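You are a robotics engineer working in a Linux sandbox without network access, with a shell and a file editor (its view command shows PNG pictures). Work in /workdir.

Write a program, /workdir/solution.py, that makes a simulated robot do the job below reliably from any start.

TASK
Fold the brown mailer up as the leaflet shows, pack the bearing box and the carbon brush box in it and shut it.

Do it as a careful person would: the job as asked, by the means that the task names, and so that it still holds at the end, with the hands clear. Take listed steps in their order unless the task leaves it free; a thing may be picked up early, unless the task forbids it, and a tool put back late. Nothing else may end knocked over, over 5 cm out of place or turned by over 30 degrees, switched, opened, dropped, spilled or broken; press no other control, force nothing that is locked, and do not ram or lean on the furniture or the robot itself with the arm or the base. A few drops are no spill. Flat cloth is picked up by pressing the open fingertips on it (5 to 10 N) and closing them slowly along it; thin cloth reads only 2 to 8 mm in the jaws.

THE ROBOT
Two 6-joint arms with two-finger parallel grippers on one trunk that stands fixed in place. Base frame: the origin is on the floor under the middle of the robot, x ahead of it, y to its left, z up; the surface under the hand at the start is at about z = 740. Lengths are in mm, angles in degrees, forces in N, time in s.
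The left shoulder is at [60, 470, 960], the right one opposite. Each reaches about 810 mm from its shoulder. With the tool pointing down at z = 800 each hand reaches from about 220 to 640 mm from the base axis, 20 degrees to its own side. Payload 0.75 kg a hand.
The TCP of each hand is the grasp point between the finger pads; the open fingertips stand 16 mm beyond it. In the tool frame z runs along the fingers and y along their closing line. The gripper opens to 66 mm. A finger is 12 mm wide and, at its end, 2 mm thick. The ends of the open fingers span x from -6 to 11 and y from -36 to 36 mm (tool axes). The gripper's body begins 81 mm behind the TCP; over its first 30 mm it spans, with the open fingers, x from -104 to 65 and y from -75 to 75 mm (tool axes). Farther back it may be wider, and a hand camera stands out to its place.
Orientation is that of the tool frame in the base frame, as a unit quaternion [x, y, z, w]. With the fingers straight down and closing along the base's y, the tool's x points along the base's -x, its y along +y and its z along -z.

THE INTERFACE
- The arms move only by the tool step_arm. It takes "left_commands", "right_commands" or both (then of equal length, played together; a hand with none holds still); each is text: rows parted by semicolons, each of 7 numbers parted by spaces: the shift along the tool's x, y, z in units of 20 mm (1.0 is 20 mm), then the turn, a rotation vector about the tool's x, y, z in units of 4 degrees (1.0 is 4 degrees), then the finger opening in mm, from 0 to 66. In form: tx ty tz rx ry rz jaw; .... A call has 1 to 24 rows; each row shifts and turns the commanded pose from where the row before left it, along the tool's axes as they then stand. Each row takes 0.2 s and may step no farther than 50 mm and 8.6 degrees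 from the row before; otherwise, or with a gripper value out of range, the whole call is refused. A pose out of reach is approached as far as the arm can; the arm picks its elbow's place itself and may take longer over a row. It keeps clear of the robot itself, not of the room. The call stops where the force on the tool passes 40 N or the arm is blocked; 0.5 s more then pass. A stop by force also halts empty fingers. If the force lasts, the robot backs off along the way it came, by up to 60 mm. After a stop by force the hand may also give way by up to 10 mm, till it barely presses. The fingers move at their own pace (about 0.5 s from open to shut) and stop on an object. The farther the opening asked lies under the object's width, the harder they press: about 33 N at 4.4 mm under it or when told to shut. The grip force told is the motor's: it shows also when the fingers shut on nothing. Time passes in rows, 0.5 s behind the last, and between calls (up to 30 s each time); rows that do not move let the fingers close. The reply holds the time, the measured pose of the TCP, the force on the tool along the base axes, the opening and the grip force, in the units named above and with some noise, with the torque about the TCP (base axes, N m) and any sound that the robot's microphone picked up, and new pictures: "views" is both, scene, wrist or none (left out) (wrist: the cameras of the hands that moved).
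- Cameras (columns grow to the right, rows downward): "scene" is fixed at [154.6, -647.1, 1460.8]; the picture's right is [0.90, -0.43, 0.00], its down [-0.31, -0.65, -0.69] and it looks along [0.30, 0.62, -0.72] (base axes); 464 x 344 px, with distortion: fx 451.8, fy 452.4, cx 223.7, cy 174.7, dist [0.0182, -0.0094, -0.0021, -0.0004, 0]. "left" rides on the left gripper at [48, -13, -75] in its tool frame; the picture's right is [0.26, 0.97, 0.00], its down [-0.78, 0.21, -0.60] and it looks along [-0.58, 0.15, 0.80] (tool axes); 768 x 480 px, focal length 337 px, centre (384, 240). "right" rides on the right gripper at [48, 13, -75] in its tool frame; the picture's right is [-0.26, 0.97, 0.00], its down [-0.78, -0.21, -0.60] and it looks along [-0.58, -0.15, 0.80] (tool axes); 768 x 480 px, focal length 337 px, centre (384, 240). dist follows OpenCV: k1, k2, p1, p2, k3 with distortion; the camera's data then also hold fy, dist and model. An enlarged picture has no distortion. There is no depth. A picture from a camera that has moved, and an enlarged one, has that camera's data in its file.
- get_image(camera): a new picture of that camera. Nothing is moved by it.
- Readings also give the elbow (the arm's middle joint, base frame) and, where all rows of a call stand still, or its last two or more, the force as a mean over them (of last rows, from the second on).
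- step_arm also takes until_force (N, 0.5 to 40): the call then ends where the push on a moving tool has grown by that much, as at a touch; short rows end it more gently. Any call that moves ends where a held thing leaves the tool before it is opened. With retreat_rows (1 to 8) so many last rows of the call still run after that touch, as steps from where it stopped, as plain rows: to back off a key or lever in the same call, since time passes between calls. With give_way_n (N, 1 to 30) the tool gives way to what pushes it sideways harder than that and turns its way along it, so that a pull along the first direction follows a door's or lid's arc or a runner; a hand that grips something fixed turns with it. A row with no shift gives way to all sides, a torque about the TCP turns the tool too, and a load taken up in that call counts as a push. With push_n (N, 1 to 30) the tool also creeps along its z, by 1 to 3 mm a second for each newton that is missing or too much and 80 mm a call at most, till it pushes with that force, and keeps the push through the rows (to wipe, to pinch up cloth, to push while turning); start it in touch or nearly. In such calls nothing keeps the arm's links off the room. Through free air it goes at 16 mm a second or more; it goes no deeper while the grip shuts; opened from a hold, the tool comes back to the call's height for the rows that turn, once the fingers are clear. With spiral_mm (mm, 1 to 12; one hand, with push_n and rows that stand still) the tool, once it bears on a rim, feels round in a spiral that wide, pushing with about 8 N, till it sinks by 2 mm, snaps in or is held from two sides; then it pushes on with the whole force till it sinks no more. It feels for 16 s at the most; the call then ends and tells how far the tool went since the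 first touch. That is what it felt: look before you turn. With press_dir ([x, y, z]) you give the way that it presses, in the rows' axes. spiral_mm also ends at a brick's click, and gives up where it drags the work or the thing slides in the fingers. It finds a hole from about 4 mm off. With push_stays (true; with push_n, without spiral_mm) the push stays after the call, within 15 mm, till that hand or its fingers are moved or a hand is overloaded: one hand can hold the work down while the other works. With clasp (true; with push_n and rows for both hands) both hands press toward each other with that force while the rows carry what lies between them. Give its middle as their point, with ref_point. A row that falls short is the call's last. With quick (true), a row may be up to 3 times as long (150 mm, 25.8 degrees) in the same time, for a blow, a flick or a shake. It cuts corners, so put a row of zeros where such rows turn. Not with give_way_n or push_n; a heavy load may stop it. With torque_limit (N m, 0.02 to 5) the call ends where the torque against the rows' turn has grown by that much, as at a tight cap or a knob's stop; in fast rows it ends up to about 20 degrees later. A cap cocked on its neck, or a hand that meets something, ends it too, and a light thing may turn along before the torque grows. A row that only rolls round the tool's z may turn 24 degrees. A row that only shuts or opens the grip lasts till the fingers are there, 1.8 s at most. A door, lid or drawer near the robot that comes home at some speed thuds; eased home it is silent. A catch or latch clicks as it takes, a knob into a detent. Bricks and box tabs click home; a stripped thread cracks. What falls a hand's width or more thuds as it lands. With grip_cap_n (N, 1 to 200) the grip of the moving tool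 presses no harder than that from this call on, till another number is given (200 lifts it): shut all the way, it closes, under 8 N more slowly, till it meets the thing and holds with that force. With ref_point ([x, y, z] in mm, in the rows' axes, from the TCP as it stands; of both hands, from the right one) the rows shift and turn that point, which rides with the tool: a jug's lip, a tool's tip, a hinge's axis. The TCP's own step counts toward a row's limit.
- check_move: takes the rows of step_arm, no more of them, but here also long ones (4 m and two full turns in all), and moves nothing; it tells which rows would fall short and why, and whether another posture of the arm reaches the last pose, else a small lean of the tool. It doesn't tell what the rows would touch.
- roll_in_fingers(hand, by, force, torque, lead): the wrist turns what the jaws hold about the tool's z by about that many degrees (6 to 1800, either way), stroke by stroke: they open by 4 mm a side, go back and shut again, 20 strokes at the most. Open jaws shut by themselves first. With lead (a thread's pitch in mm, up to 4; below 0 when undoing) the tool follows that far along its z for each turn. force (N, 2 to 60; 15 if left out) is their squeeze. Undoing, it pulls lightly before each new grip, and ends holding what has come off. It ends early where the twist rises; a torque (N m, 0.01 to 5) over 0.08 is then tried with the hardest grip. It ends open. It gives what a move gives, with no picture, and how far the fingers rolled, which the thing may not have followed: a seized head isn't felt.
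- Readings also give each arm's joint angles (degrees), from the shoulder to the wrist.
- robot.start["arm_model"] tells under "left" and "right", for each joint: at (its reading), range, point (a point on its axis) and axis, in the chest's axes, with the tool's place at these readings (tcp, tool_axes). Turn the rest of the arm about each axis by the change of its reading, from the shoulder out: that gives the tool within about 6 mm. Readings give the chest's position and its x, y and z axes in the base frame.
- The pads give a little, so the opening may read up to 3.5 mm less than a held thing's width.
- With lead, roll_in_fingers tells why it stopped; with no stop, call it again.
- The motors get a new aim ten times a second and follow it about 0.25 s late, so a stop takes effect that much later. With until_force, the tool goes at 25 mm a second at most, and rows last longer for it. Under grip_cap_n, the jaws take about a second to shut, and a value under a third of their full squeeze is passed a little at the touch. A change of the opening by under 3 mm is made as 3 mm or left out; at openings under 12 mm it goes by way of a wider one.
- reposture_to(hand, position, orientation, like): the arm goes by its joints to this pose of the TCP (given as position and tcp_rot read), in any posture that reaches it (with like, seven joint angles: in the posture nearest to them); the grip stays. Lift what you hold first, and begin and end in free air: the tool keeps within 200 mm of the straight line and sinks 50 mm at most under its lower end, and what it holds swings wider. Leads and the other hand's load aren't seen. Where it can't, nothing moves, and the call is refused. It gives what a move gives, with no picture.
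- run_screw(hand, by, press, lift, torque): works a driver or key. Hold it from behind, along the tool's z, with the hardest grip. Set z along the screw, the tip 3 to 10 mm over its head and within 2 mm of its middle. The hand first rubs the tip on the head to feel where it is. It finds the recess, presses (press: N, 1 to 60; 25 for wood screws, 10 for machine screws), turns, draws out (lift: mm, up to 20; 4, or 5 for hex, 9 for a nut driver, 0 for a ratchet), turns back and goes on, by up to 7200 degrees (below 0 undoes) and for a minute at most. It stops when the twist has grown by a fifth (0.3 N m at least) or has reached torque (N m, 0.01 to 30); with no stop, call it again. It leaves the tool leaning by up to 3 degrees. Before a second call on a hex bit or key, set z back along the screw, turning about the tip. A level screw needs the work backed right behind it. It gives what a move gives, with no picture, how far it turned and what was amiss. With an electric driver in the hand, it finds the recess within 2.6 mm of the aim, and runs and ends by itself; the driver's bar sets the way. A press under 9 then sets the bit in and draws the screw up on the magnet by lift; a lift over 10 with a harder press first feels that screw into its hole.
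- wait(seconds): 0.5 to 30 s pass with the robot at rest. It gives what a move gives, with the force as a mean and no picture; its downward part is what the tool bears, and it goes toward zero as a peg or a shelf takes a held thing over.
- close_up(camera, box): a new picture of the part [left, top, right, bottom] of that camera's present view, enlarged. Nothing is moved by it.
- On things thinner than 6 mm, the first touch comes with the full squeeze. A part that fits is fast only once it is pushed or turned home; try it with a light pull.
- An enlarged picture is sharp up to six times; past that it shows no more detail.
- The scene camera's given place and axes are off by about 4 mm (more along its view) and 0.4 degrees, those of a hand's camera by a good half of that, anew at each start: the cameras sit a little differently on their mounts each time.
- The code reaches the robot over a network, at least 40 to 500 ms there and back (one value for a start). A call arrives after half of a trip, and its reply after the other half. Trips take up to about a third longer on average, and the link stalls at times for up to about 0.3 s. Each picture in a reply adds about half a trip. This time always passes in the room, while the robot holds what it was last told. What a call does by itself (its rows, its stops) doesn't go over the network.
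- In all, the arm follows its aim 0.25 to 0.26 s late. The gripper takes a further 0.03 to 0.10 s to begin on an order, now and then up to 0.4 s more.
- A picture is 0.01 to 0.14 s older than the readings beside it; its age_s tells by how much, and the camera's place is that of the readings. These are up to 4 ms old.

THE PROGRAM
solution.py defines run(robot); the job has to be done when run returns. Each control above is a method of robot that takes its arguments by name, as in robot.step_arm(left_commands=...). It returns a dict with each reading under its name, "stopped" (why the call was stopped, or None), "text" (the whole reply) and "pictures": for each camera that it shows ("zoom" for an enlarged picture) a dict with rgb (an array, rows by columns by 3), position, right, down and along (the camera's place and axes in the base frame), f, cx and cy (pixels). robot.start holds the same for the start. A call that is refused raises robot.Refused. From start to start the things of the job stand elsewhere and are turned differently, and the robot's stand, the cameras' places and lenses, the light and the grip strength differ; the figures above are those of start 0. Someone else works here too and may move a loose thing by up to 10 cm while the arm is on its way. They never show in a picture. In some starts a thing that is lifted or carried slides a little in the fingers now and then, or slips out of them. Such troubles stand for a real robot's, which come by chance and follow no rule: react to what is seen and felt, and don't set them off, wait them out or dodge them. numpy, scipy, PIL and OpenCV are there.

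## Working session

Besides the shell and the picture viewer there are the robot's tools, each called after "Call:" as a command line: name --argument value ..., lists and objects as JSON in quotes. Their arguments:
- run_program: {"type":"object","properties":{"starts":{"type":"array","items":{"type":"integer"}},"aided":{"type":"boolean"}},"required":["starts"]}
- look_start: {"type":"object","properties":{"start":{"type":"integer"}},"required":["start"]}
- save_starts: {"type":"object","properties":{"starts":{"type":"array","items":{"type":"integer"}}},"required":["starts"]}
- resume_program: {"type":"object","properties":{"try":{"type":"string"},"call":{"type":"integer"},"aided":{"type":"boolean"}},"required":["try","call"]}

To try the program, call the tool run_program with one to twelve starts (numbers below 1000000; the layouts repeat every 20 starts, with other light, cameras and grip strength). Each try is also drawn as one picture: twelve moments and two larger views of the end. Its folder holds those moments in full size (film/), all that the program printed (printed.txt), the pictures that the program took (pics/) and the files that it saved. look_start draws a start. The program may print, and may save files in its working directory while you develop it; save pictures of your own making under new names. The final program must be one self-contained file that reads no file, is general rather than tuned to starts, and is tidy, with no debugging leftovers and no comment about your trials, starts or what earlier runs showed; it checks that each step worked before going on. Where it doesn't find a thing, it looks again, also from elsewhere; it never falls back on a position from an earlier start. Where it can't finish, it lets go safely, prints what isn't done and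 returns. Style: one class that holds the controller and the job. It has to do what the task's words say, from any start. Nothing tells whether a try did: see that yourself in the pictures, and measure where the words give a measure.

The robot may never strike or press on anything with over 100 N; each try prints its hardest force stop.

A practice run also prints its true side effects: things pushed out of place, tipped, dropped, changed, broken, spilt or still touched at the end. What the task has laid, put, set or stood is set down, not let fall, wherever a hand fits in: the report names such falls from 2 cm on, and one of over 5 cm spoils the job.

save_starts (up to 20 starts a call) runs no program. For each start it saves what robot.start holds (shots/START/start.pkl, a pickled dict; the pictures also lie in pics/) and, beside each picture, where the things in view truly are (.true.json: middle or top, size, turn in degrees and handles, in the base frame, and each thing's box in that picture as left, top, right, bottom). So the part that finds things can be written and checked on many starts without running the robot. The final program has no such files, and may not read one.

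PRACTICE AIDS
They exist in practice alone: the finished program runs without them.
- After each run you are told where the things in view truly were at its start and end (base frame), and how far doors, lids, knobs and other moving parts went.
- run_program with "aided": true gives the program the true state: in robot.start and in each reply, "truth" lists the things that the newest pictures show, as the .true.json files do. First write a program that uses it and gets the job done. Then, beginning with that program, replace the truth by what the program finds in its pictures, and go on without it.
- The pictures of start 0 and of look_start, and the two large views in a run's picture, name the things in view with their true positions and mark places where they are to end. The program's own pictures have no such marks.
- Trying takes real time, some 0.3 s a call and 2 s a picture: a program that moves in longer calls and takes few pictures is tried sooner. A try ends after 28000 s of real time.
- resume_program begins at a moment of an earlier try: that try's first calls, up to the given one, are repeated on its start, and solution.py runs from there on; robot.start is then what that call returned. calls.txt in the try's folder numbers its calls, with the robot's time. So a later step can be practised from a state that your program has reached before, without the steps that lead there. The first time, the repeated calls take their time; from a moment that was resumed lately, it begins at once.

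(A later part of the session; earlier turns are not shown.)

```bash
cd /workdir; for s in 85 87 89 91 93 95; do echo == $s; awk '/\] spoil/,0' runs/092_start$s/dev.txt | grep -v "peek" | cut -c1-170 | head -34 | tr '\n' '|' | sed 's/|  look [0-9]* t[0-9]*/ ->/g; s/|PRINT Trouble:/ !/g' | tr '|' '\n'; done; for s in 86 88 90 92 94 96; do awk '/\] wing left/,0' runs/092_start$s/dev.txt | grep look | cut -c1-60 | tr '\n' ' '; echo; done
```

```text
== 85
[775] spoil_lid try0 -> (380,-11,-90) off(-0.6,-0.9,-0.3) B92/? lt104/92 li80/88
[805] wing right rw try0 -> (378,42,-101) off(-0.5,0.7,-0.1) lt105/91 li80/88 rw140/23
[858] shift try1 -> (383,-13,-88) off(-0.6,-0.3,-0.9) lt104/91 li80/88 rw141/23
[882] wing right rw try1 ! the right hand can't reach its work -> (383,-13,-88) off(-0.6,0.0,-0.9) lt104/91 li80/88 rw150/23
[898] wing right rw try2 -> (436,225,-103) off(-1.1,1.7,-0.9) lt105/91 li80/88 rw21/24
[935] shift try3 -> (386,-11,-88) off(-0.1,-0.4,-0.8) lt104/91 li80/89
[958] wing right rw try3 -> (386,-11,-89) off(-0.7,-0.6,-1.0) L7/? lt105/91 li80/88 rw22/41
[993] wing right rw try4 -> (373,3,-83) off(0.1,-0.4,-0.2) lt104/91 li80/89 rw92/90
[1031] shift try0 -> (384,-9,-88) off(-0.5,-0.6,-0.2) lt104/90 li80/89
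[1052] wing left lw try0
   1101 thud  -> (348,-153,-64) off(-1.5,0.3,-0.3) lt104/90 lw133/20
[1106] shift try1 -> (385,-10,-89) off(-0.9,-0.5,-1.0) lt104/90 li80/89 lw134/20
[1128] wing left lw try1 ! the left hand can't reach its work -> (385,-10,-88) off(-1.0,0.0,-0.8) lt104/90 li80/89 lw158/20
[1145] wing left lw try2
   1176 thud  -> (353,-188,-66) off(-1.1,-0.7,-0.5) lt104/90 lw138/22
[1182] shift try3 -> (385,-13,-89) off(-0.4,-0.5,-0.9) lt104/90 li80/89 lw140/22
[1206] wing left lw try3 ! the left hand can't reach its work
== 87
[763] spoil_lid try0 -> (370,-5,-97) off(1.1,0.3,-0.6) L11/?
[791] shift try0 -> (389,-1,-89) off(-0.0,0.6,0.5) T77/84
[812] wing right rw try0 -> (359,151,-66) off(0.3,1.2,-0.4) rw21/21
[866] shift try1 -> (384,4,-88) off(1.6,0.4,0.2)
[887] wing right rw try1 -> (383,7,-88) off(-0.6,-0.1,0.2) rw25/39
[920] wing right rw try2 -> (384,6,-87) off(0.1,0.3,-0.3) rw85/90
[956] wing left lw try0 -> (376,-71,-83) off(-0.6,0.2,0.3) lw144/22 rw85/89
[1006] shift try1 -> (384,1,-88) off(0.0,0.0,-0.2) lw145/22 rw85/89
[1027] wing left lw try1 ! the left hand can't reach its work -> (384,1,-88) off(0.3,0.1,-0.2) lw152/22 rw85/89
[1045] wing left lw try2 -> (374,-45,-104) off(0.5,0.6,-0.3) lw45/57
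[1083] shift try3 -> (381,-4,-91) off(0.7,-0.0,0.4) lw46/57
[1106] wing left lw try3 -> (382,-3,-91) off(-0.3,0.5,0.5) L7/? lw19/45
[1142] wing left lw try4 ! the mailer has been moved -> (385,-4,-90) off(-0.1,0.2,-0.1) T72/85 lw19/45
[1157] wing left lw try5 -> (386,-5,-91) off(-0.1,0.3,-0.2) L10/? T78/82 lw14/65
[1192] wing left lw try6 ! the mailer has been moved -> (386,-5,-91) off(0.4,-0.3,-0.1) lw23/65
PRINT Stopped, as bending the left wing didn't work. Not done: shutting the lid.
== 89
[848] spoil_lid try0 -> (376,-9,-94) off(-0.1,0.3,-0.0) B93/? lt99/89 li87/91
[879] shift try0 -> (384,-13,-88) off(0.1,-0.6,0.2) lt99/88 li86/91
[903] wing right rw try0 -> (362,33,-100) off(0.4,0.3,0.3) lt99/88 li87/91 rw155/23
[957] shift try1 -> (382,-9,-88) off(0.4,-0.6,-0.1) lt99/88 li87/91 rw155/22
[979] wing right rw try1 ! the right hand can't reach its work -> (382,-8,-88) off(0.8,-0.7,0.0) lt99/88 li86/91 rw157/22
[995] wing right rw try2 -> (353,46,-99) off(0.2,-0.3,0.6) lt99/88 li87/91 rw29/24
[1033] shift try3 -> (383,-7,-87) off(-0.1,-1.2,0.1) lt99/88 li86/91 rw29/24
[1053] wing right rw try3 -> (384,-7,-87) off(-0.5,-1.0,0.3) L8/? lt99/88 li86/91 rw46/40
[1088] wing right rw try4 -> (378,-5,-84) off(-0.5,-1.2,0.2) lt99/88 li86/91 rw106/90
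[1126] wing left lw try0 -> (375,-66,-76) off(0.1,0.3,0.4) lt98/88 lw21/22 rw106/90
[1178] shift try1 -> (384,-11,-88) off(-0.2,-1.2,0.3) lt99/88 li86/91 rw105/90
[1198] wing left lw try1 -> (384,-12,-89) off(-0.7,-0.4,0.1) L10/? lt99/88 li86/91 lw39/39 rw105/90
[1234] wing left lw try2 -> (391,-15,-85) off(0.2,-0.7,0.5) lt98/88 li86/91 lw88/90 rw104/90
[1273] shut L T try0 -> (390,-13,-85) off(0.3,-0.0,-0.1) L83/? T90/? lt99/88 li86/91 rw104/90
PRINT The mailer is folded, packed and shut.
cpu 33 time 2355.6 calls 1310
== 91
[746] spoil_lid try0 -> (371,-9,-95) off(0.3,0.4,-0.8) B92/? L10/? lt97/93
[776] shift try0 -> (378,-6,-88) off(-0.5,1.0,-0.7) lt97/93
[800] wing right rw try0 -> (348,190,-82) off(0.1,1.9,-0.2) lt97/92 rw105/21
[852] shift try0 -> (386,-11,-87) off(-0.1,0.9,-0.1) L8/? lt97/92 rw105/21
[877] wing left lw try0 -> (368,-23,-79) off(0.2,1.0,-0.5) L6/? lt97/92 lw142/22 rw105/21
[930] shift try1 -> (385,-7,-88) off(0.7,0.8,-0.7) lt98/92 lw143/22 rw105/21
[952] wing left lw try1 ! the left hand can't reach its work -> (385,-7,-88) off(0.7,1.3,-0.3) lt98/92 lw158/22 rw105/19
[967] wing left lw try2 -> (353,-144,-125) off(0.3,-0.5,-0.1) lt98/92 lw21/22 rw105/19
[1006] shift try3 ! the mailer has been moved -> (353,-144,-125) off(0.2,-0.7,0.1) rw104/19
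[1022] shift try3 -> (387,-27,-89) off(0.4,0.3,-0.7) lt97/92 rw104/19
[1047] shift try3 -> (385,-11,-89) off(0.9,0.2,0.2) lt98/92 rw104/19
[1071] wing left lw try3 -> (386,-11,-89) off(-0.1,0.9,-0.8) L7/? lt98/92 lw37/39 rw104/16
[1105] wing left lw try4 -> (382,-14,-90) off(-0.1,0.3,-0.2) lt98/92 lw83/89 rt95/90 rw104/16
[1145] shut L T try0 -> (383,-13,-91) off(0.4,0.4,-0.3) L76/? T98/? lt98/92 lw83/89 ri89/84 rw104/-17
[1183] shut L T try1 -> (382,-11,-91) off(0.4,0.2,-0.3) L55/? T97/? lt98/92 lw83/89 ri89/84 rw104/-17
[1218] shut L T try2
REFUSED reposture_to (15,-11,0,142,-82,-53,-135) it found no way there; nothing moved
== 93
[822] spoil_lid try0 -> (377,-9,-90) off(0.7,-0.5,0.4) B92/? lt99/93 ri90/86
[852] wing right rw try0 -> (354,172,-79) off(0.5,-0.2,-0.3) lt100/93 rw100/21
[904] shift try0 -> (385,-9,-88) off(0.2,-0.3,-0.4) lt99/93 rw100/21
[927] wing left lw try0 -> (373,-38,-78) off(0.2,-0.0,-0.4) lt99/93 lw21/22 rw101/21
[981] shift try1 ! the mailer has been moved -> (373,-38,-78) off(-0.3,0.0,-0.3) lt99/93 rw101/21
[995] shift try1 -> (386,-9,-88) off(0.5,-0.5,-0.6) lt100/93 rw101/21
[1019] wing left lw try1 -> (386,-9,-88) off(0.0,-0.2,-0.3) L9/? lt100/93 lw38/39 rw101/17
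[1053] wing left lw try2 ! the mailer has been moved -> (377,-15,-94) off(0.4,0.0,-0.0) lt99/93 lw20/39 rw101/17
[1068] shift try3 -> (384,-8,-88) off(0.4,-0.0,0.2) lt100/93 lw20/39 rw101/17
[1091] wing left lw try3 -> (384,-9,-88) off(-0.3,-0.0,0.2) L9/? lt100/93 lw37/39 rw102/16
[1125] wing left lw try4 ! the mailer has been moved -> (376,-20,-93) off(0.1,-0.5,0.1) lt99/93 lw19/39 rw102/16
[1140] shift try5 -> (384,-9,-88) off(0.3,-0.3,0.4) lt100/93 lw19/39 rw102/16
[1163] wing left lw try5 -> (384,-10,-88) off(0.6,-0.9,-0.3) L9/? lt100/93 lw40/41 rw102/16
[1198] wing left lw try6 -> (382,-12,-89) off(0.1,-0.2,-0.4) lt100/93 lw88/91 rw102/16
[1236] shut L T try0 -> (381,-10,-89) off(0.0,-0.7,0.4) L80/? T93/? lt100/93 ri90/84 rw102/-19
PRINT The mailer is folded, packed and shut.
== 95
[740] spoil_lid try0 -> (369,-13,-95) off(1.4,0.2,0.5) B93/? lt97/84 li89/96 rt95/90
[769] shift try0 -> (396,-8,-90) off(0.7,0.3,0.4) B88/? T78/82 lt97/84 li89/96 rt95/90
[790] shift try0 -> (385,-10,-88) off(0.4,0.0,-0.1) lt97/84 li89/96 rt95/90
[809] wing right rw try0 -> (461,229,-113) off(-1.9,-1.5,1.5) L23/-1 T72/66 lo93/? lt97/84 li89/95 ro80/90 rt94/89 rw99/21
[861] shift try0 -> (386,-13,-89) off(1.2,0.1,0.3) B77/? L16/? T62/66 lt97/84 li89/95 rt94/89 rw99/21
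[884] wing left lw try0 -> (386,-13,-89) off(0.5,0.5,0.1) B89/? lt97/84 li89/95 lw28/90 rt94/89 rw99/21
[937] wing left lw try1 -> (386,-15,-90) off(0.9,-0.5,-0.2) lt97/84 li89/95 lw88/91 rt94/89 rw99/21
[971] shut L T try0 -> (386,-13,-89) off(1.0,0.8,-0.1) L49/? T81/82 lt97/84 li89/95 ri90/85 rw99/-3
[1008] shut L T try1 -> (386,-10,-89) off(0.4,0.3,0.1) L70/? T102/? lt97/85 li89/94 ri90/85 rw99/-12
[1041] shut L T try2 -> (387,-7,-89) off(0.4,0.6,-0.4) L69/? T102/? lt97/85 li89/94 ri90/85 rw99/-12
[1073] shut L T try3 -> (383,-6,-90) off(0.8,-0.3,-0.2) L42/? T97/? lt97/86 li89/94 ri90/85 rw99/-12
[1107] shut L T try4 -> (383,-3,-89) off(0.9,0.0,0.2) L69/? T98/? lt97/86 li89/93 ri90/85 rw98/-12
[1141] shut L T try5 -> (381,0,-90) off(1.0,0.9,-0.5) L51/? T82/82 lt97/86 li89/93 ro94/90 ri90/85 rw98/-3
PRINT Stopped, as bending the lid and the tuck didn't work. Not done: shutting the lid.
cpu 30 time 1785.7 calls 1176
  look 990 t1415 (377,-10,-87) off(-0.8,-0.7,-0.4) lt95/80 l   look 1027 t1475 (377,-9,-87) off(0.3,0.2,-0.4) L84/? T91/? 
  look 899 t1302 (378,-2,-88) off(0.3,-0.9,-0.1) lt99/89 lw8   look 936 t1361 (377,-1,-88) off(0.7,-0.6,0.2) L84/? T90/?  
  look 883 t1617 (381,-9,-87) off(1.0,1.5,-0.5) lw90/88   look 919 t1689 (380,-7,-87) off(0.7,1.1,-0.7) L84/? T91/? 
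  look 875 t1531 (382,-0,-87) off(-0.8,-0.1,0.3) lt96/89 lw9   look 913 t1600 (382,2,-87) off(-0.3,0.5,0.1) L82/? T93/? l 
  look 887 t1332 (379,-13,-89) off(-0.4,0.1,0.0) lw91/88   look 923 t1398 (378,-12,-89) off(0.0,0.0,-0.1) L81/? T92/? 
  look 913 t1357 (381,-7,-86) off(1.2,0.2,-0.2) lt97/87 li88   look 950 t1419 (381,-7,-86) off(1.5,0.5,-0.2) L83/91 T92/? 
```

```bash
cd /workdir && cl() { sed -E 's/ (F|B|lfe|lbe|rfe|rbe|lo|ro|lt|rt|li|ri)-?[0-9]+//g; s/tilt 0 //'; }; awk '/\[852\] wing/,/\[904\]/' runs/092_start93/dev.txt | cl | cut -c1-200; awk '/\[1163\] wing/,/\[1236\]/' runs/092_start93/dev.txt | cl | cut -c1-200;  python3 tools/lg.py 092_start93 886 902 all | cut -c1-200
```

```text
[852] wing right rw try0
   peek 867 (-1,13,40,8) L6 rw-1 box (0,2,-0) lF(3,-1,26) w0 err(-1,-1,2) rF(1,-3,2) w40 err(0,1,0)
   peek 869 (-1,13,6,8) L6 rw0 box (0,2,-0) lF(2,-1,26) w0 err(-2,-1,2) rF(1,-1,1) w6 err(-1,3,0)
   peek 871 (53,13,6,0) L4 rw43 box (0,2,-0) lF(3,-0,25) w0 err(-2,-1,2) rF(4,-2,3) w6 err(1,1,0)
   peek 873 (22,13,6,0) L4 rw16 box (0,2,-0) lF(1,-1,25) w0 err(-2,-1,2) rF(1,-4,2) w6 err(-1,-0,1)
   peek 875 (18,13,34,0) L7 rw16 box (0,2,-0) lF(1,-1,25) w0 err(-2,-0,2) rF(2,-2,1) w34 err(0,0,1)
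   peek 877 (18,72,34,0) L7 lw-1 rw16 box (0,2,-0) lF(1,0,25) w0 err(-2,-0,2) rF(-2,3,-1) w34 err(1,1,1)
   peek 883 (30,36,100,0,70) L8 rw22 box (0,2,-0) lF(1,-1,24) w0 err(-3,-0,2) rF(-0,3,-3) w22 err(1,3,1)
   peek 885 (90,35,102,0,70) L22 rw45 box (0,2,-0) lF(0,-1,26) w0 err(-3,0,2) rF(8,-1,4) w44 err(6,10,2)
   peek 887 (105,33,105,0,70) L24 rw22 box (0,2,-0) lF(0,0,26) w0 err(-3,-0,2) rF(7,1,3) w40 err(6,12,2)
   peek 889 (120,31,106,0,70) L24 rw22 box (-1,2,-0) lF(0,-0,26) w0 err(-3,0,2) rF(7,-0,3) w34 err(8,12,1)
   peek 891 (150,30,106,0,70) L18 T78 rw22 box (-1,2,-0) lF(-1,0,25) w0 err(-4,0,2) rF(7,-1,2) w16 err(6,9,2)
  look 904 t1685 (354,172,-79) off(0.5,-0.2,-0.3)/93 rw100/21
[904] shift try0
[1163] wing left lw try5
   peek 1177 (19,13,40,9) L9 lw39 rw16 box (-0,1,1) lF(-2,-2,2) w40 err(-1,0,-1) rF(-1,1,15) w0 err(2,-0,-2)
   peek 1179 (19,13,6,9) L7 lw24 rw16 box (-0,1,1) lF(-1,-2,-1) w6 err(0,0,-3) rF(0,2,14) w0 err(2,-0,-2)
   peek 1181 (96,13,6,0) L8 T63 lw88 rw16 box (-0,1,1) lF(-5,-2,2) w6 err(-1,0,-2) rF(-1,-0,14) w0 err(2,-1,-2)
   peek 1183 (48,13,6,0) L8 lw41 rw16 box (-0,1,1) lF(6,1,-3) w6 err(3,-3,-2) rF(0,0,12) w0 err(2,-1,-1)
   peek 1185 (44,13,34,0) L9 lw41 rw16 box (-0,1,1) lF(2,2,-4) w34 err(-1,-1,-3) rF(-1,-1,14) w0 err(2,-1,-2)
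   peek 1187 (44,72,34,0) lw41 rw16 box (-0,1,1) lF(2,2,-2) w34 err(-1,-0,-2) rF(-1,1,15) w0 err(2,-1,-1)
  look 1198 t2196 (384,-10,-88) off(0.6,-0.9,-0.3) L9/?/93 lw40/41 rw102/16
[1198] wing left lw try6
   peek 1214 (30,36,100,0,70) lw41 box (1,-0,0) lF(2,3,-4) w22 err(-0,-1,-1) rF(-3,2,26) w0 err(2,-3,-0)
   peek 1216 (90,35,102,0,70) lw87 box (1,-0,0) lF(-4,-3,1) w45 err(-2,2,-3) rF(-2,1,27) w0 err(3,-3,-0)
   peek 1218 (105,33,105,0,70) L9 lw107 box (1,-0,0) lF(-5,-4,2) w42 err(-2,-0,-3) rF(-3,1,27) w0 err(3,-3,0)
   peek 1220 (120,31,106,0,70) L6 lw124 box (1,-0,0) lF(-4,-4,1) w32 err(-0,-1,-4) rF(-1,0,27) w0 err(3,-3,-0)
   peek 1222 (150,30,106,0,70) L6 T75 lw157 box (1,-0,0) lF(-5,-4,2) w15 err(-2,0,-2) rF(-1,-0,28) w0 err(4,-3,-0)
  look 1236 t2268 (382,-12,-89) off(0.1,-0.2,-0.4)/93 lw88/91 rw102/16
[1236] shut L T try0
886 1652 step l(-36,-0,24) e(-3.3,-0.1,2.3) F(0,0,26) p(0,0,-20) j0/0.0 g15 r(81,57,107) e(5.7,12.3,1.5) F(7,1,3) p(0,0,0) j42/40.2 g0  
888 1654 step l(-36,0,24) e(-3.4,0.0,2.2) F(0,-0,26) p(0,0,-20) j0/0.0 g15 r(76,56,107) e(7.6,11.6,0.5) F(7,-0,3) p(0,0,0) j32/33.8 g0  
890 1656 step l(-37,0,24) e(-3.5,0.1,2.2) F(-1,0,25) p(0,0,-20) j0/0.0 g14 r(63,57,108) e(6.0,9.2,1.5) F(7,-1,2) p(0,0,0) j16/15.6 g0  
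892 1662 wait l(-37,0,24) e(-3.6,0.2,2.2) F(1,-0,25) p(0,0,-20) j0/0.0 g14 r(62,57,108) e(4.9,9.6,1.6) F(6,0,2) p(0,0,0) j16/15.6 g0  
893 1664 step l(-35,-6,24) e(-1.7,-5.6,2.1) F(-3,-9,31) p(0,0,-20) j0/0.0 g15 r(68,43,108) e(10.9,18.5,2.4) F(3,12,-4) p(0,0,0) j64/61.4 g0  
894 1667 step l(-34,-6,24) e(-1.4,-5.8,2.1) F(1,-4,26) p(0,0,-20) j0/0.0 g15 r(137,28,137) e(0.2,1.0,2.0) F(-1,3,-2) p(0,0,0) j66/65.6 g0  
895 1669 step l(-35,0,30) e(-2.3,0.3,-3.3) F(-0,-1,-2) p(0,0,0) j0/0.0 g15 r(138,27,137) e(1.3,0.2,2.4) F(-2,2,-2) p(0,0,0) j66/65.6 g0  
896 1671 step l(-35,-31,127) e(-2.5,-0.9,-8.0) F(0,0,-4) p(0,0,0) j0/0.0 g15 r(138,27,138) e(1.5,0.0,2.6) F(-1,2,-3) p(0,0,0) j66/65.6 g0  
897 1673 repo l(-135,-49,181) e(-2.3,0.5,-4.2) F(4,3,-1) p(0,0,0) j0/0.0 g15 r(138,27,138) e(1.5,-0.2,2.8) F(-1,2,-2) p(0,0,0) j66/65.6 g0  
898 1676 repo l(-229,-34,265) e(-1.3,0.4,-1.3) F(1,3,-1) p(0,0,0) j0/0.0 g15 r(139,27,138) e(1.7,-0.5,3.0) F(-2,1,-3) p(0,0,0) j66/65.6 g0  
899 1678 step l(-229,-34,265) e(-1.6,-0.4,-1.5) F(1,3,-1) p(0,0,0) j66/66.0 g0 r(139,26,138) e(1.8,-0.6,3.2) F(-0,1,-2) p(0,0,0) j66/65.6 g0  
900 1682 repo l(-229,-35,264) e(-1.9,-0.7,-1.7) F(1,3,-2) p(0,0,0) j66/66.0 g0 r(228,-31,268) e(0.8,1.6,1.7) F(-1,4,-1) p(0,0,0) j66/65.6 g0  
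```

```bash
cd /workdir && cat src/2_see.py
```

```text
# -------------------------------------------------------------------- pictures

def project(view, points):
    d = (np.asarray(points, float) - view["eye"][:3, 3]) @ view["eye"][:3, :3]
    z = np.maximum(d[..., 2], 15.0)
    x, y = d[..., 0] / z, d[..., 1] / z
    if view.get("dist") is not None and len(view["dist"]) == 5:
        k1, k2, p1, p2, k3 = view["dist"]
        r = np.minimum(x * x + y * y, 2.0)
        s = 1 + r * (k1 + r * (k2 + r * k3))
        x, y = x * s + 2 * p1 * x * y + p2 * (r + 2 * x * x), y * s + p1 * (r + 2 * y * y) + 2 * p2 * x * y
    return np.stack([view["cx"] + view["f"] * x, view["cy"] + view.get("fy", view["f"]) * y], -1)


def sample(image, uv, outside=0.0):
    return ndimage.map_coordinates(image, [uv[..., 1], uv[..., 0]], order=1, cval=outside)


def bench_grid(step, height=0):
    """Points all over the part of the bench that the hands can reach."""
    return np.stack(np.meshgrid(np.arange(210, 621, step), np.arange(-560, 561, step), TABLE + height, indexing="ij"), -1)[:, :, 0]


def colours_at(view, points):
    return np.stack([sample(view["rgb"][..., k], project(view, points)) for k in range(3)], 1)


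def bench_colour(view):
    """Colour of the grey bench in a camera's picture: the cooler of the two that make up the middle of the bench."""
    points = bench_grid(6).reshape(-1, 3)
    colours = colours_at(view, points[np.abs(points[:, 1]) < 270])
    colours = colours[colours.max(1) > 0.45 * np.percentile(colours.max(1), 95)]
    warmth = np.log((colours[:, 0] + 5) / (colours[:, 2] + 5))
    card = np.percentile(warmth, 85)
    return np.median(colours[np.abs(warmth - card + 0.47) < 0.15], 0)


def cluttered(views, points):
    """The share of these points of the bench that none of the views shows to be bare."""
    colours = np.array([np.log((colours_at(view, points) + 6) / (view["grey"] + 6)) for view in views])
    return ((np.ptp(colours, axis=2) > 0.12) | (colours.mean(2) < -0.8)).all(0).sum() / max(len(points), 1)


def tint(view, colour):
    """Adds to the view how far each pixel has that colour, where that can't be told, and a small picture of votes.

    The small boxes' colours are taken against their surroundings, and their labels and glare count as paint too."""
    def ground(values):
        small = cv2.resize(np.clip(128 + 80 * (values - values.mean()), 0, 255).astype(np.uint8), None, fx=0.25, fy=0.25)
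        small = cv2.medianBlur(small, 2 * int(13 * view["f"] / (view["eye"][2, 3] - TABLE)) + 1)
        return values.mean() + (cv2.resize(small, values.shape[::-1]) - 128.0) / 80

    if colour not in view:
        rgb = cv2.GaussianBlur(view["rgb"], (0, 0), 0.8) * (view["grey"].mean() / view["grey"]).astype(np.float32)
        red, green, blue = np.log(rgb + 6).transpose(2, 0, 1)
        light = rgb.max(2) / np.percentile(rgb[::4, ::4].max(2), 85)
        if colour == "brown":
            hue = paint = np.clip((red - blue - 0.06) / 0.42, 0, 1)
        else:
            if colour == "blue":
                hue = np.clip((blue - red - np.maximum(ground(blue - red), -0.35) - 0.12) / 0.55, 0, 1)
            else:
                yellow = np.maximum(green - blue - 2.5 * np.maximum(red - green, 0), 0)
                hue = np.clip((red - green - ground(red - green) - yellow - 0.05) / 0.28, 0, 1)
            paint = np.clip(hue + np.clip((blue - ground(blue) - 0.12) / 0.35, 0, 1), 0, 1)
        dark = (light < 0.2) | (light < 0.42) & (np.abs(red - blue) < 0.4)
        dark = cv2.morphologyEx(dark.astype(np.uint8), cv2.MORPH_OPEN, np.ones((5, 5)))
        view[colour] = dict(hue=hue, paint=paint, hidden=cv2.dilate(dark, np.ones((7, 7))).astype(np.float32),
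                            votes=cv2.resize(np.where(dark, 0, 2 * paint - 1), None, fx=0.25, fy=0.25, interpolation=cv2.INTER_AREA))
    return view[colour]


def shadow(view, shape, frames, scale):
    """Mask of where the thing shows in the picture, at that scale."""
    mask = np.zeros(np.round(np.array(view["rgb"].shape[:2]) * scale).astype(int), np.uint8)
    slabs = shape["corners"][:, 0].astype(int)
    middle, half = placed(frames, shape["corners"]), frames[slabs, :3, 2] * shape["thickness"] / 2
    corners = np.round(((project(view, np.r_[middle + half, middle - half]) + 0.5) * scale - 0.5) * 8).astype(np.int32)
    for face in np.split(corners, np.flatnonzero(np.diff(np.r_[slabs, slabs + len(frames)])) + 1):
        cv2.fillPoly(mask, [face], 1, shift=3)
    return mask


def contour(view, shape, frames):
    """The points of the thing's edges that stand out against the background: slab, place, pixel and outward normal."""
    slabs = shape["edges"][:, 0].astype(int)
    middle, turns = placed(frames, shape["edges"]), frames[slabs, :3, :3]
    along = project(view, middle + np.einsum("nij,nj->ni", turns, shape["edges"][:, 4:])) - project(view, middle)
    across = along[:, ::-1] * (1, -1) / (np.linalg.norm(along, axis=1, keepdims=True) + 1e-9)
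    half = turns[:, :, 2] * shape["thickness"] / 2
    half *= np.sign(((project(view, middle + half) - project(view, middle)) * across).sum(1))[:, None]
    slabs, points, normals = np.r_[slabs, slabs], np.r_[middle + half, middle - half], np.r_[across, -across]
    uv, mask, hidden = project(view, points), shadow(view, shape, frames, 2), tint(view, shape["colour"])["hidden"]
    blocked = sum(sample(mask, 2 * (uv + d * normals) + 0.5, 1) + sample(hidden, uv + (d - 2) * normals, 1) for d in (1, 4))
    return [values[blocked == 0] for values in (slabs, points, uv, normals)]


def edge_gaps(paint, uv, normals, reach):
    """How far along each normal the colour ends, and whether it clearly does."""
    steps = np.arange(-reach - 1, reach + 1.01, 0.5)
    profile = sample(paint, uv[:, None] + steps[:, None] * normals[:, None])
    fall, steps = profile[:, :-4] - profile[:, 4:], steps[2:-2]
    best = (fall * (1 - 0.4 * np.abs(steps) / reach)).argmax(1)
    peak = np.maximum(fall - 0.5 * fall[np.arange(len(uv)), best, None], 0) * (np.abs(steps - steps[best, None]) < 2.1)
    return peak @ steps / (peak.sum(1) + 1e-9), peak.max(1, initial=0) > 0.08


def locate(shape, views, pose, spread, angles=None, pivot=None, search=True):
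    """Fits a thing to pictures, first by its area and then by its edges.

    spread tells how far off the guess may be: shift and turn about the pivot, then each crease. Gives the pose, the
    angles, the share of the edges that were found in their place, and the information on the pose."""
    names = list(shape["panels"])
    pivot = pose if pivot is None else pivot
    guess = np.r_[np.zeros(6), [(angles or {}).get(name, 0.0) for name in names]]
    spread = np.r_[spread, np.zeros(len(guess) - len(spread))] + 1e-3
    x = guess.copy()

    def frames_of(x):
        return pivot @ nudge(x) @ inverse(pivot) @ pose @ np.array(list(fold(dict(zip(names, x[6:])), shape).values()))

    def score(x):
        frames = frames_of(x)
        votes = sum((tint(view, shape["colour"])["votes"] * shadow(view, shape, frames, 0.25)).sum() for view in views)
        return votes - np.abs((x - guess) / spread) @ np.where(np.arange(len(x)) < 6, 1.5, 6)

    best = score(x)
    for part, count in ((0.5, 5), (0.5, 5), (0.25, 2), (0.12, 1), (0.12, 1), (0.06, 1)) if search else ():
        for step in np.diag(part * spread)[spread > 2.5]:
            best, x = max([(best, x)] + [(score(x + k * step), x + k * step) for k in range(-count, count + 1) if k],
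                          key=lambda found: found[0])

    hinges = np.array([(k, *point, *axis) for k, (_, point, axis, _) in enumerate(shape["panels"].values())])
    for reach in (12, 9, 6, 4, 3, 2.5) if search else (5, 4, 3, 2.5):
        frames, base = frames_of(x), pivot @ nudge(x)
        hinge_points, hinge_axes = placed(frames, hinges), np.einsum("nij,nj->ni", frames[:, :3, :3], hinges[:, 4:])
        rows, gaps, found = [], [], []
        for view in views:
            slabs, points, uv, normals = contour(view, shape, frames)
            slope = np.stack([((project(view, points + e) - uv) * normals).sum(1) for e in np.eye(3)], 1)
            swing = (np.cross(points[:, None] - hinge_points, slope[:, None]) * hinge_axes).sum(2) * shape["carries"][slabs]
            rows.append(np.c_[slope @ pivot[:3, :3], np.radians(np.c_[np.cross(points - base[:3, 3], slope) @ pivot[:3, :3], swing])])
            gap, clear = edge_gaps(view[shape["colour"]]["paint"], uv, normals, reach)
            gaps.append(gap)
            found.append(clear)
        J, gaps, found = np.concatenate(rows), np.concatenate(gaps), np.concatenate(found)
        misses = gaps
        for _ in range(4):
            weights = found / (1 + (4 * misses / reach) ** 2)
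            information = J.T @ (J * weights[:, None]) + np.diag(spread ** -2.0)
            step = np.linalg.solve(information, J.T @ (weights * gaps) + (guess - x) / spread ** 2)
            misses = gaps - J @ step
        x = x + step
    share = (found & (np.abs(misses) < 1.5)).sum() / max(len(found), 0.05 * len(shape["edges"]), 20)
    return frames_of(x)[0], dict(zip(names, x[6:])), share, information[:6, :6]


def spot(shape, view, height, guess=None):
    """Finds a small box that lies at that height over the bench by its coloured rim, near the guess if there is one."""
    width, length, top = shape["size"]
    grid = bench_grid(2, height + top)
    hue = sample(tint(view, shape["colour"])["hue"], project(view, grid))
    allowed = guess is None or np.linalg.norm((grid - guess[:3, 3])[..., :2], axis=2) < 24
    patch = np.stack(np.mgrid[-70:71:2, -70:71:2], -1)
    found = []
    for yaw in range(0, 90 if width == length else 180, 10):
        out = (np.abs(patch @ turn(EZ * yaw)[:2, :2]) - (width / 2, length / 2)).max(2)
        zones = (np.abs(out + 1.5) < 1.6, 1), (np.abs(out - 13) < 4, -1), (out < -12, -0.4)
        match = allowed * cv2.filter2D(hue, -1, sum(sign * zone / zone.sum() for zone, sign in zones))
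        found.append((match.max(), *grid.reshape(-1, 3)[match.argmax(), :2], yaw))
    match, *place = max(found)
    fits = [locate(shape, [view], frame(p=EZ * height) @ on_bench(*place), [4, 4, 0, 0, 0, 6], search=False)]
    if guess is not None:
        fits.append(locate(shape, [view], guess, [8, 8, 0, 0, 0, 8]))
    pose, _, share, _ = max(fits, key=lambda fit: fit[2])
    return pose if (match > 0.3 and match + share > 1.1 if guess is None else match > 0.08 and share > 0.42) else None
```

```bash
cd /workdir; ls; wc -l src/*
```

```text
dev
exp
pics
runs
shots
solution.py
src
start0
tools
view
  277 src/1_head.py
  178 src/2_see.py
  312 src/3_arms.py
  143 src/4_sight.py
  576 src/5_job.py
  116 src/dev_hooks.py
 1602 total
```

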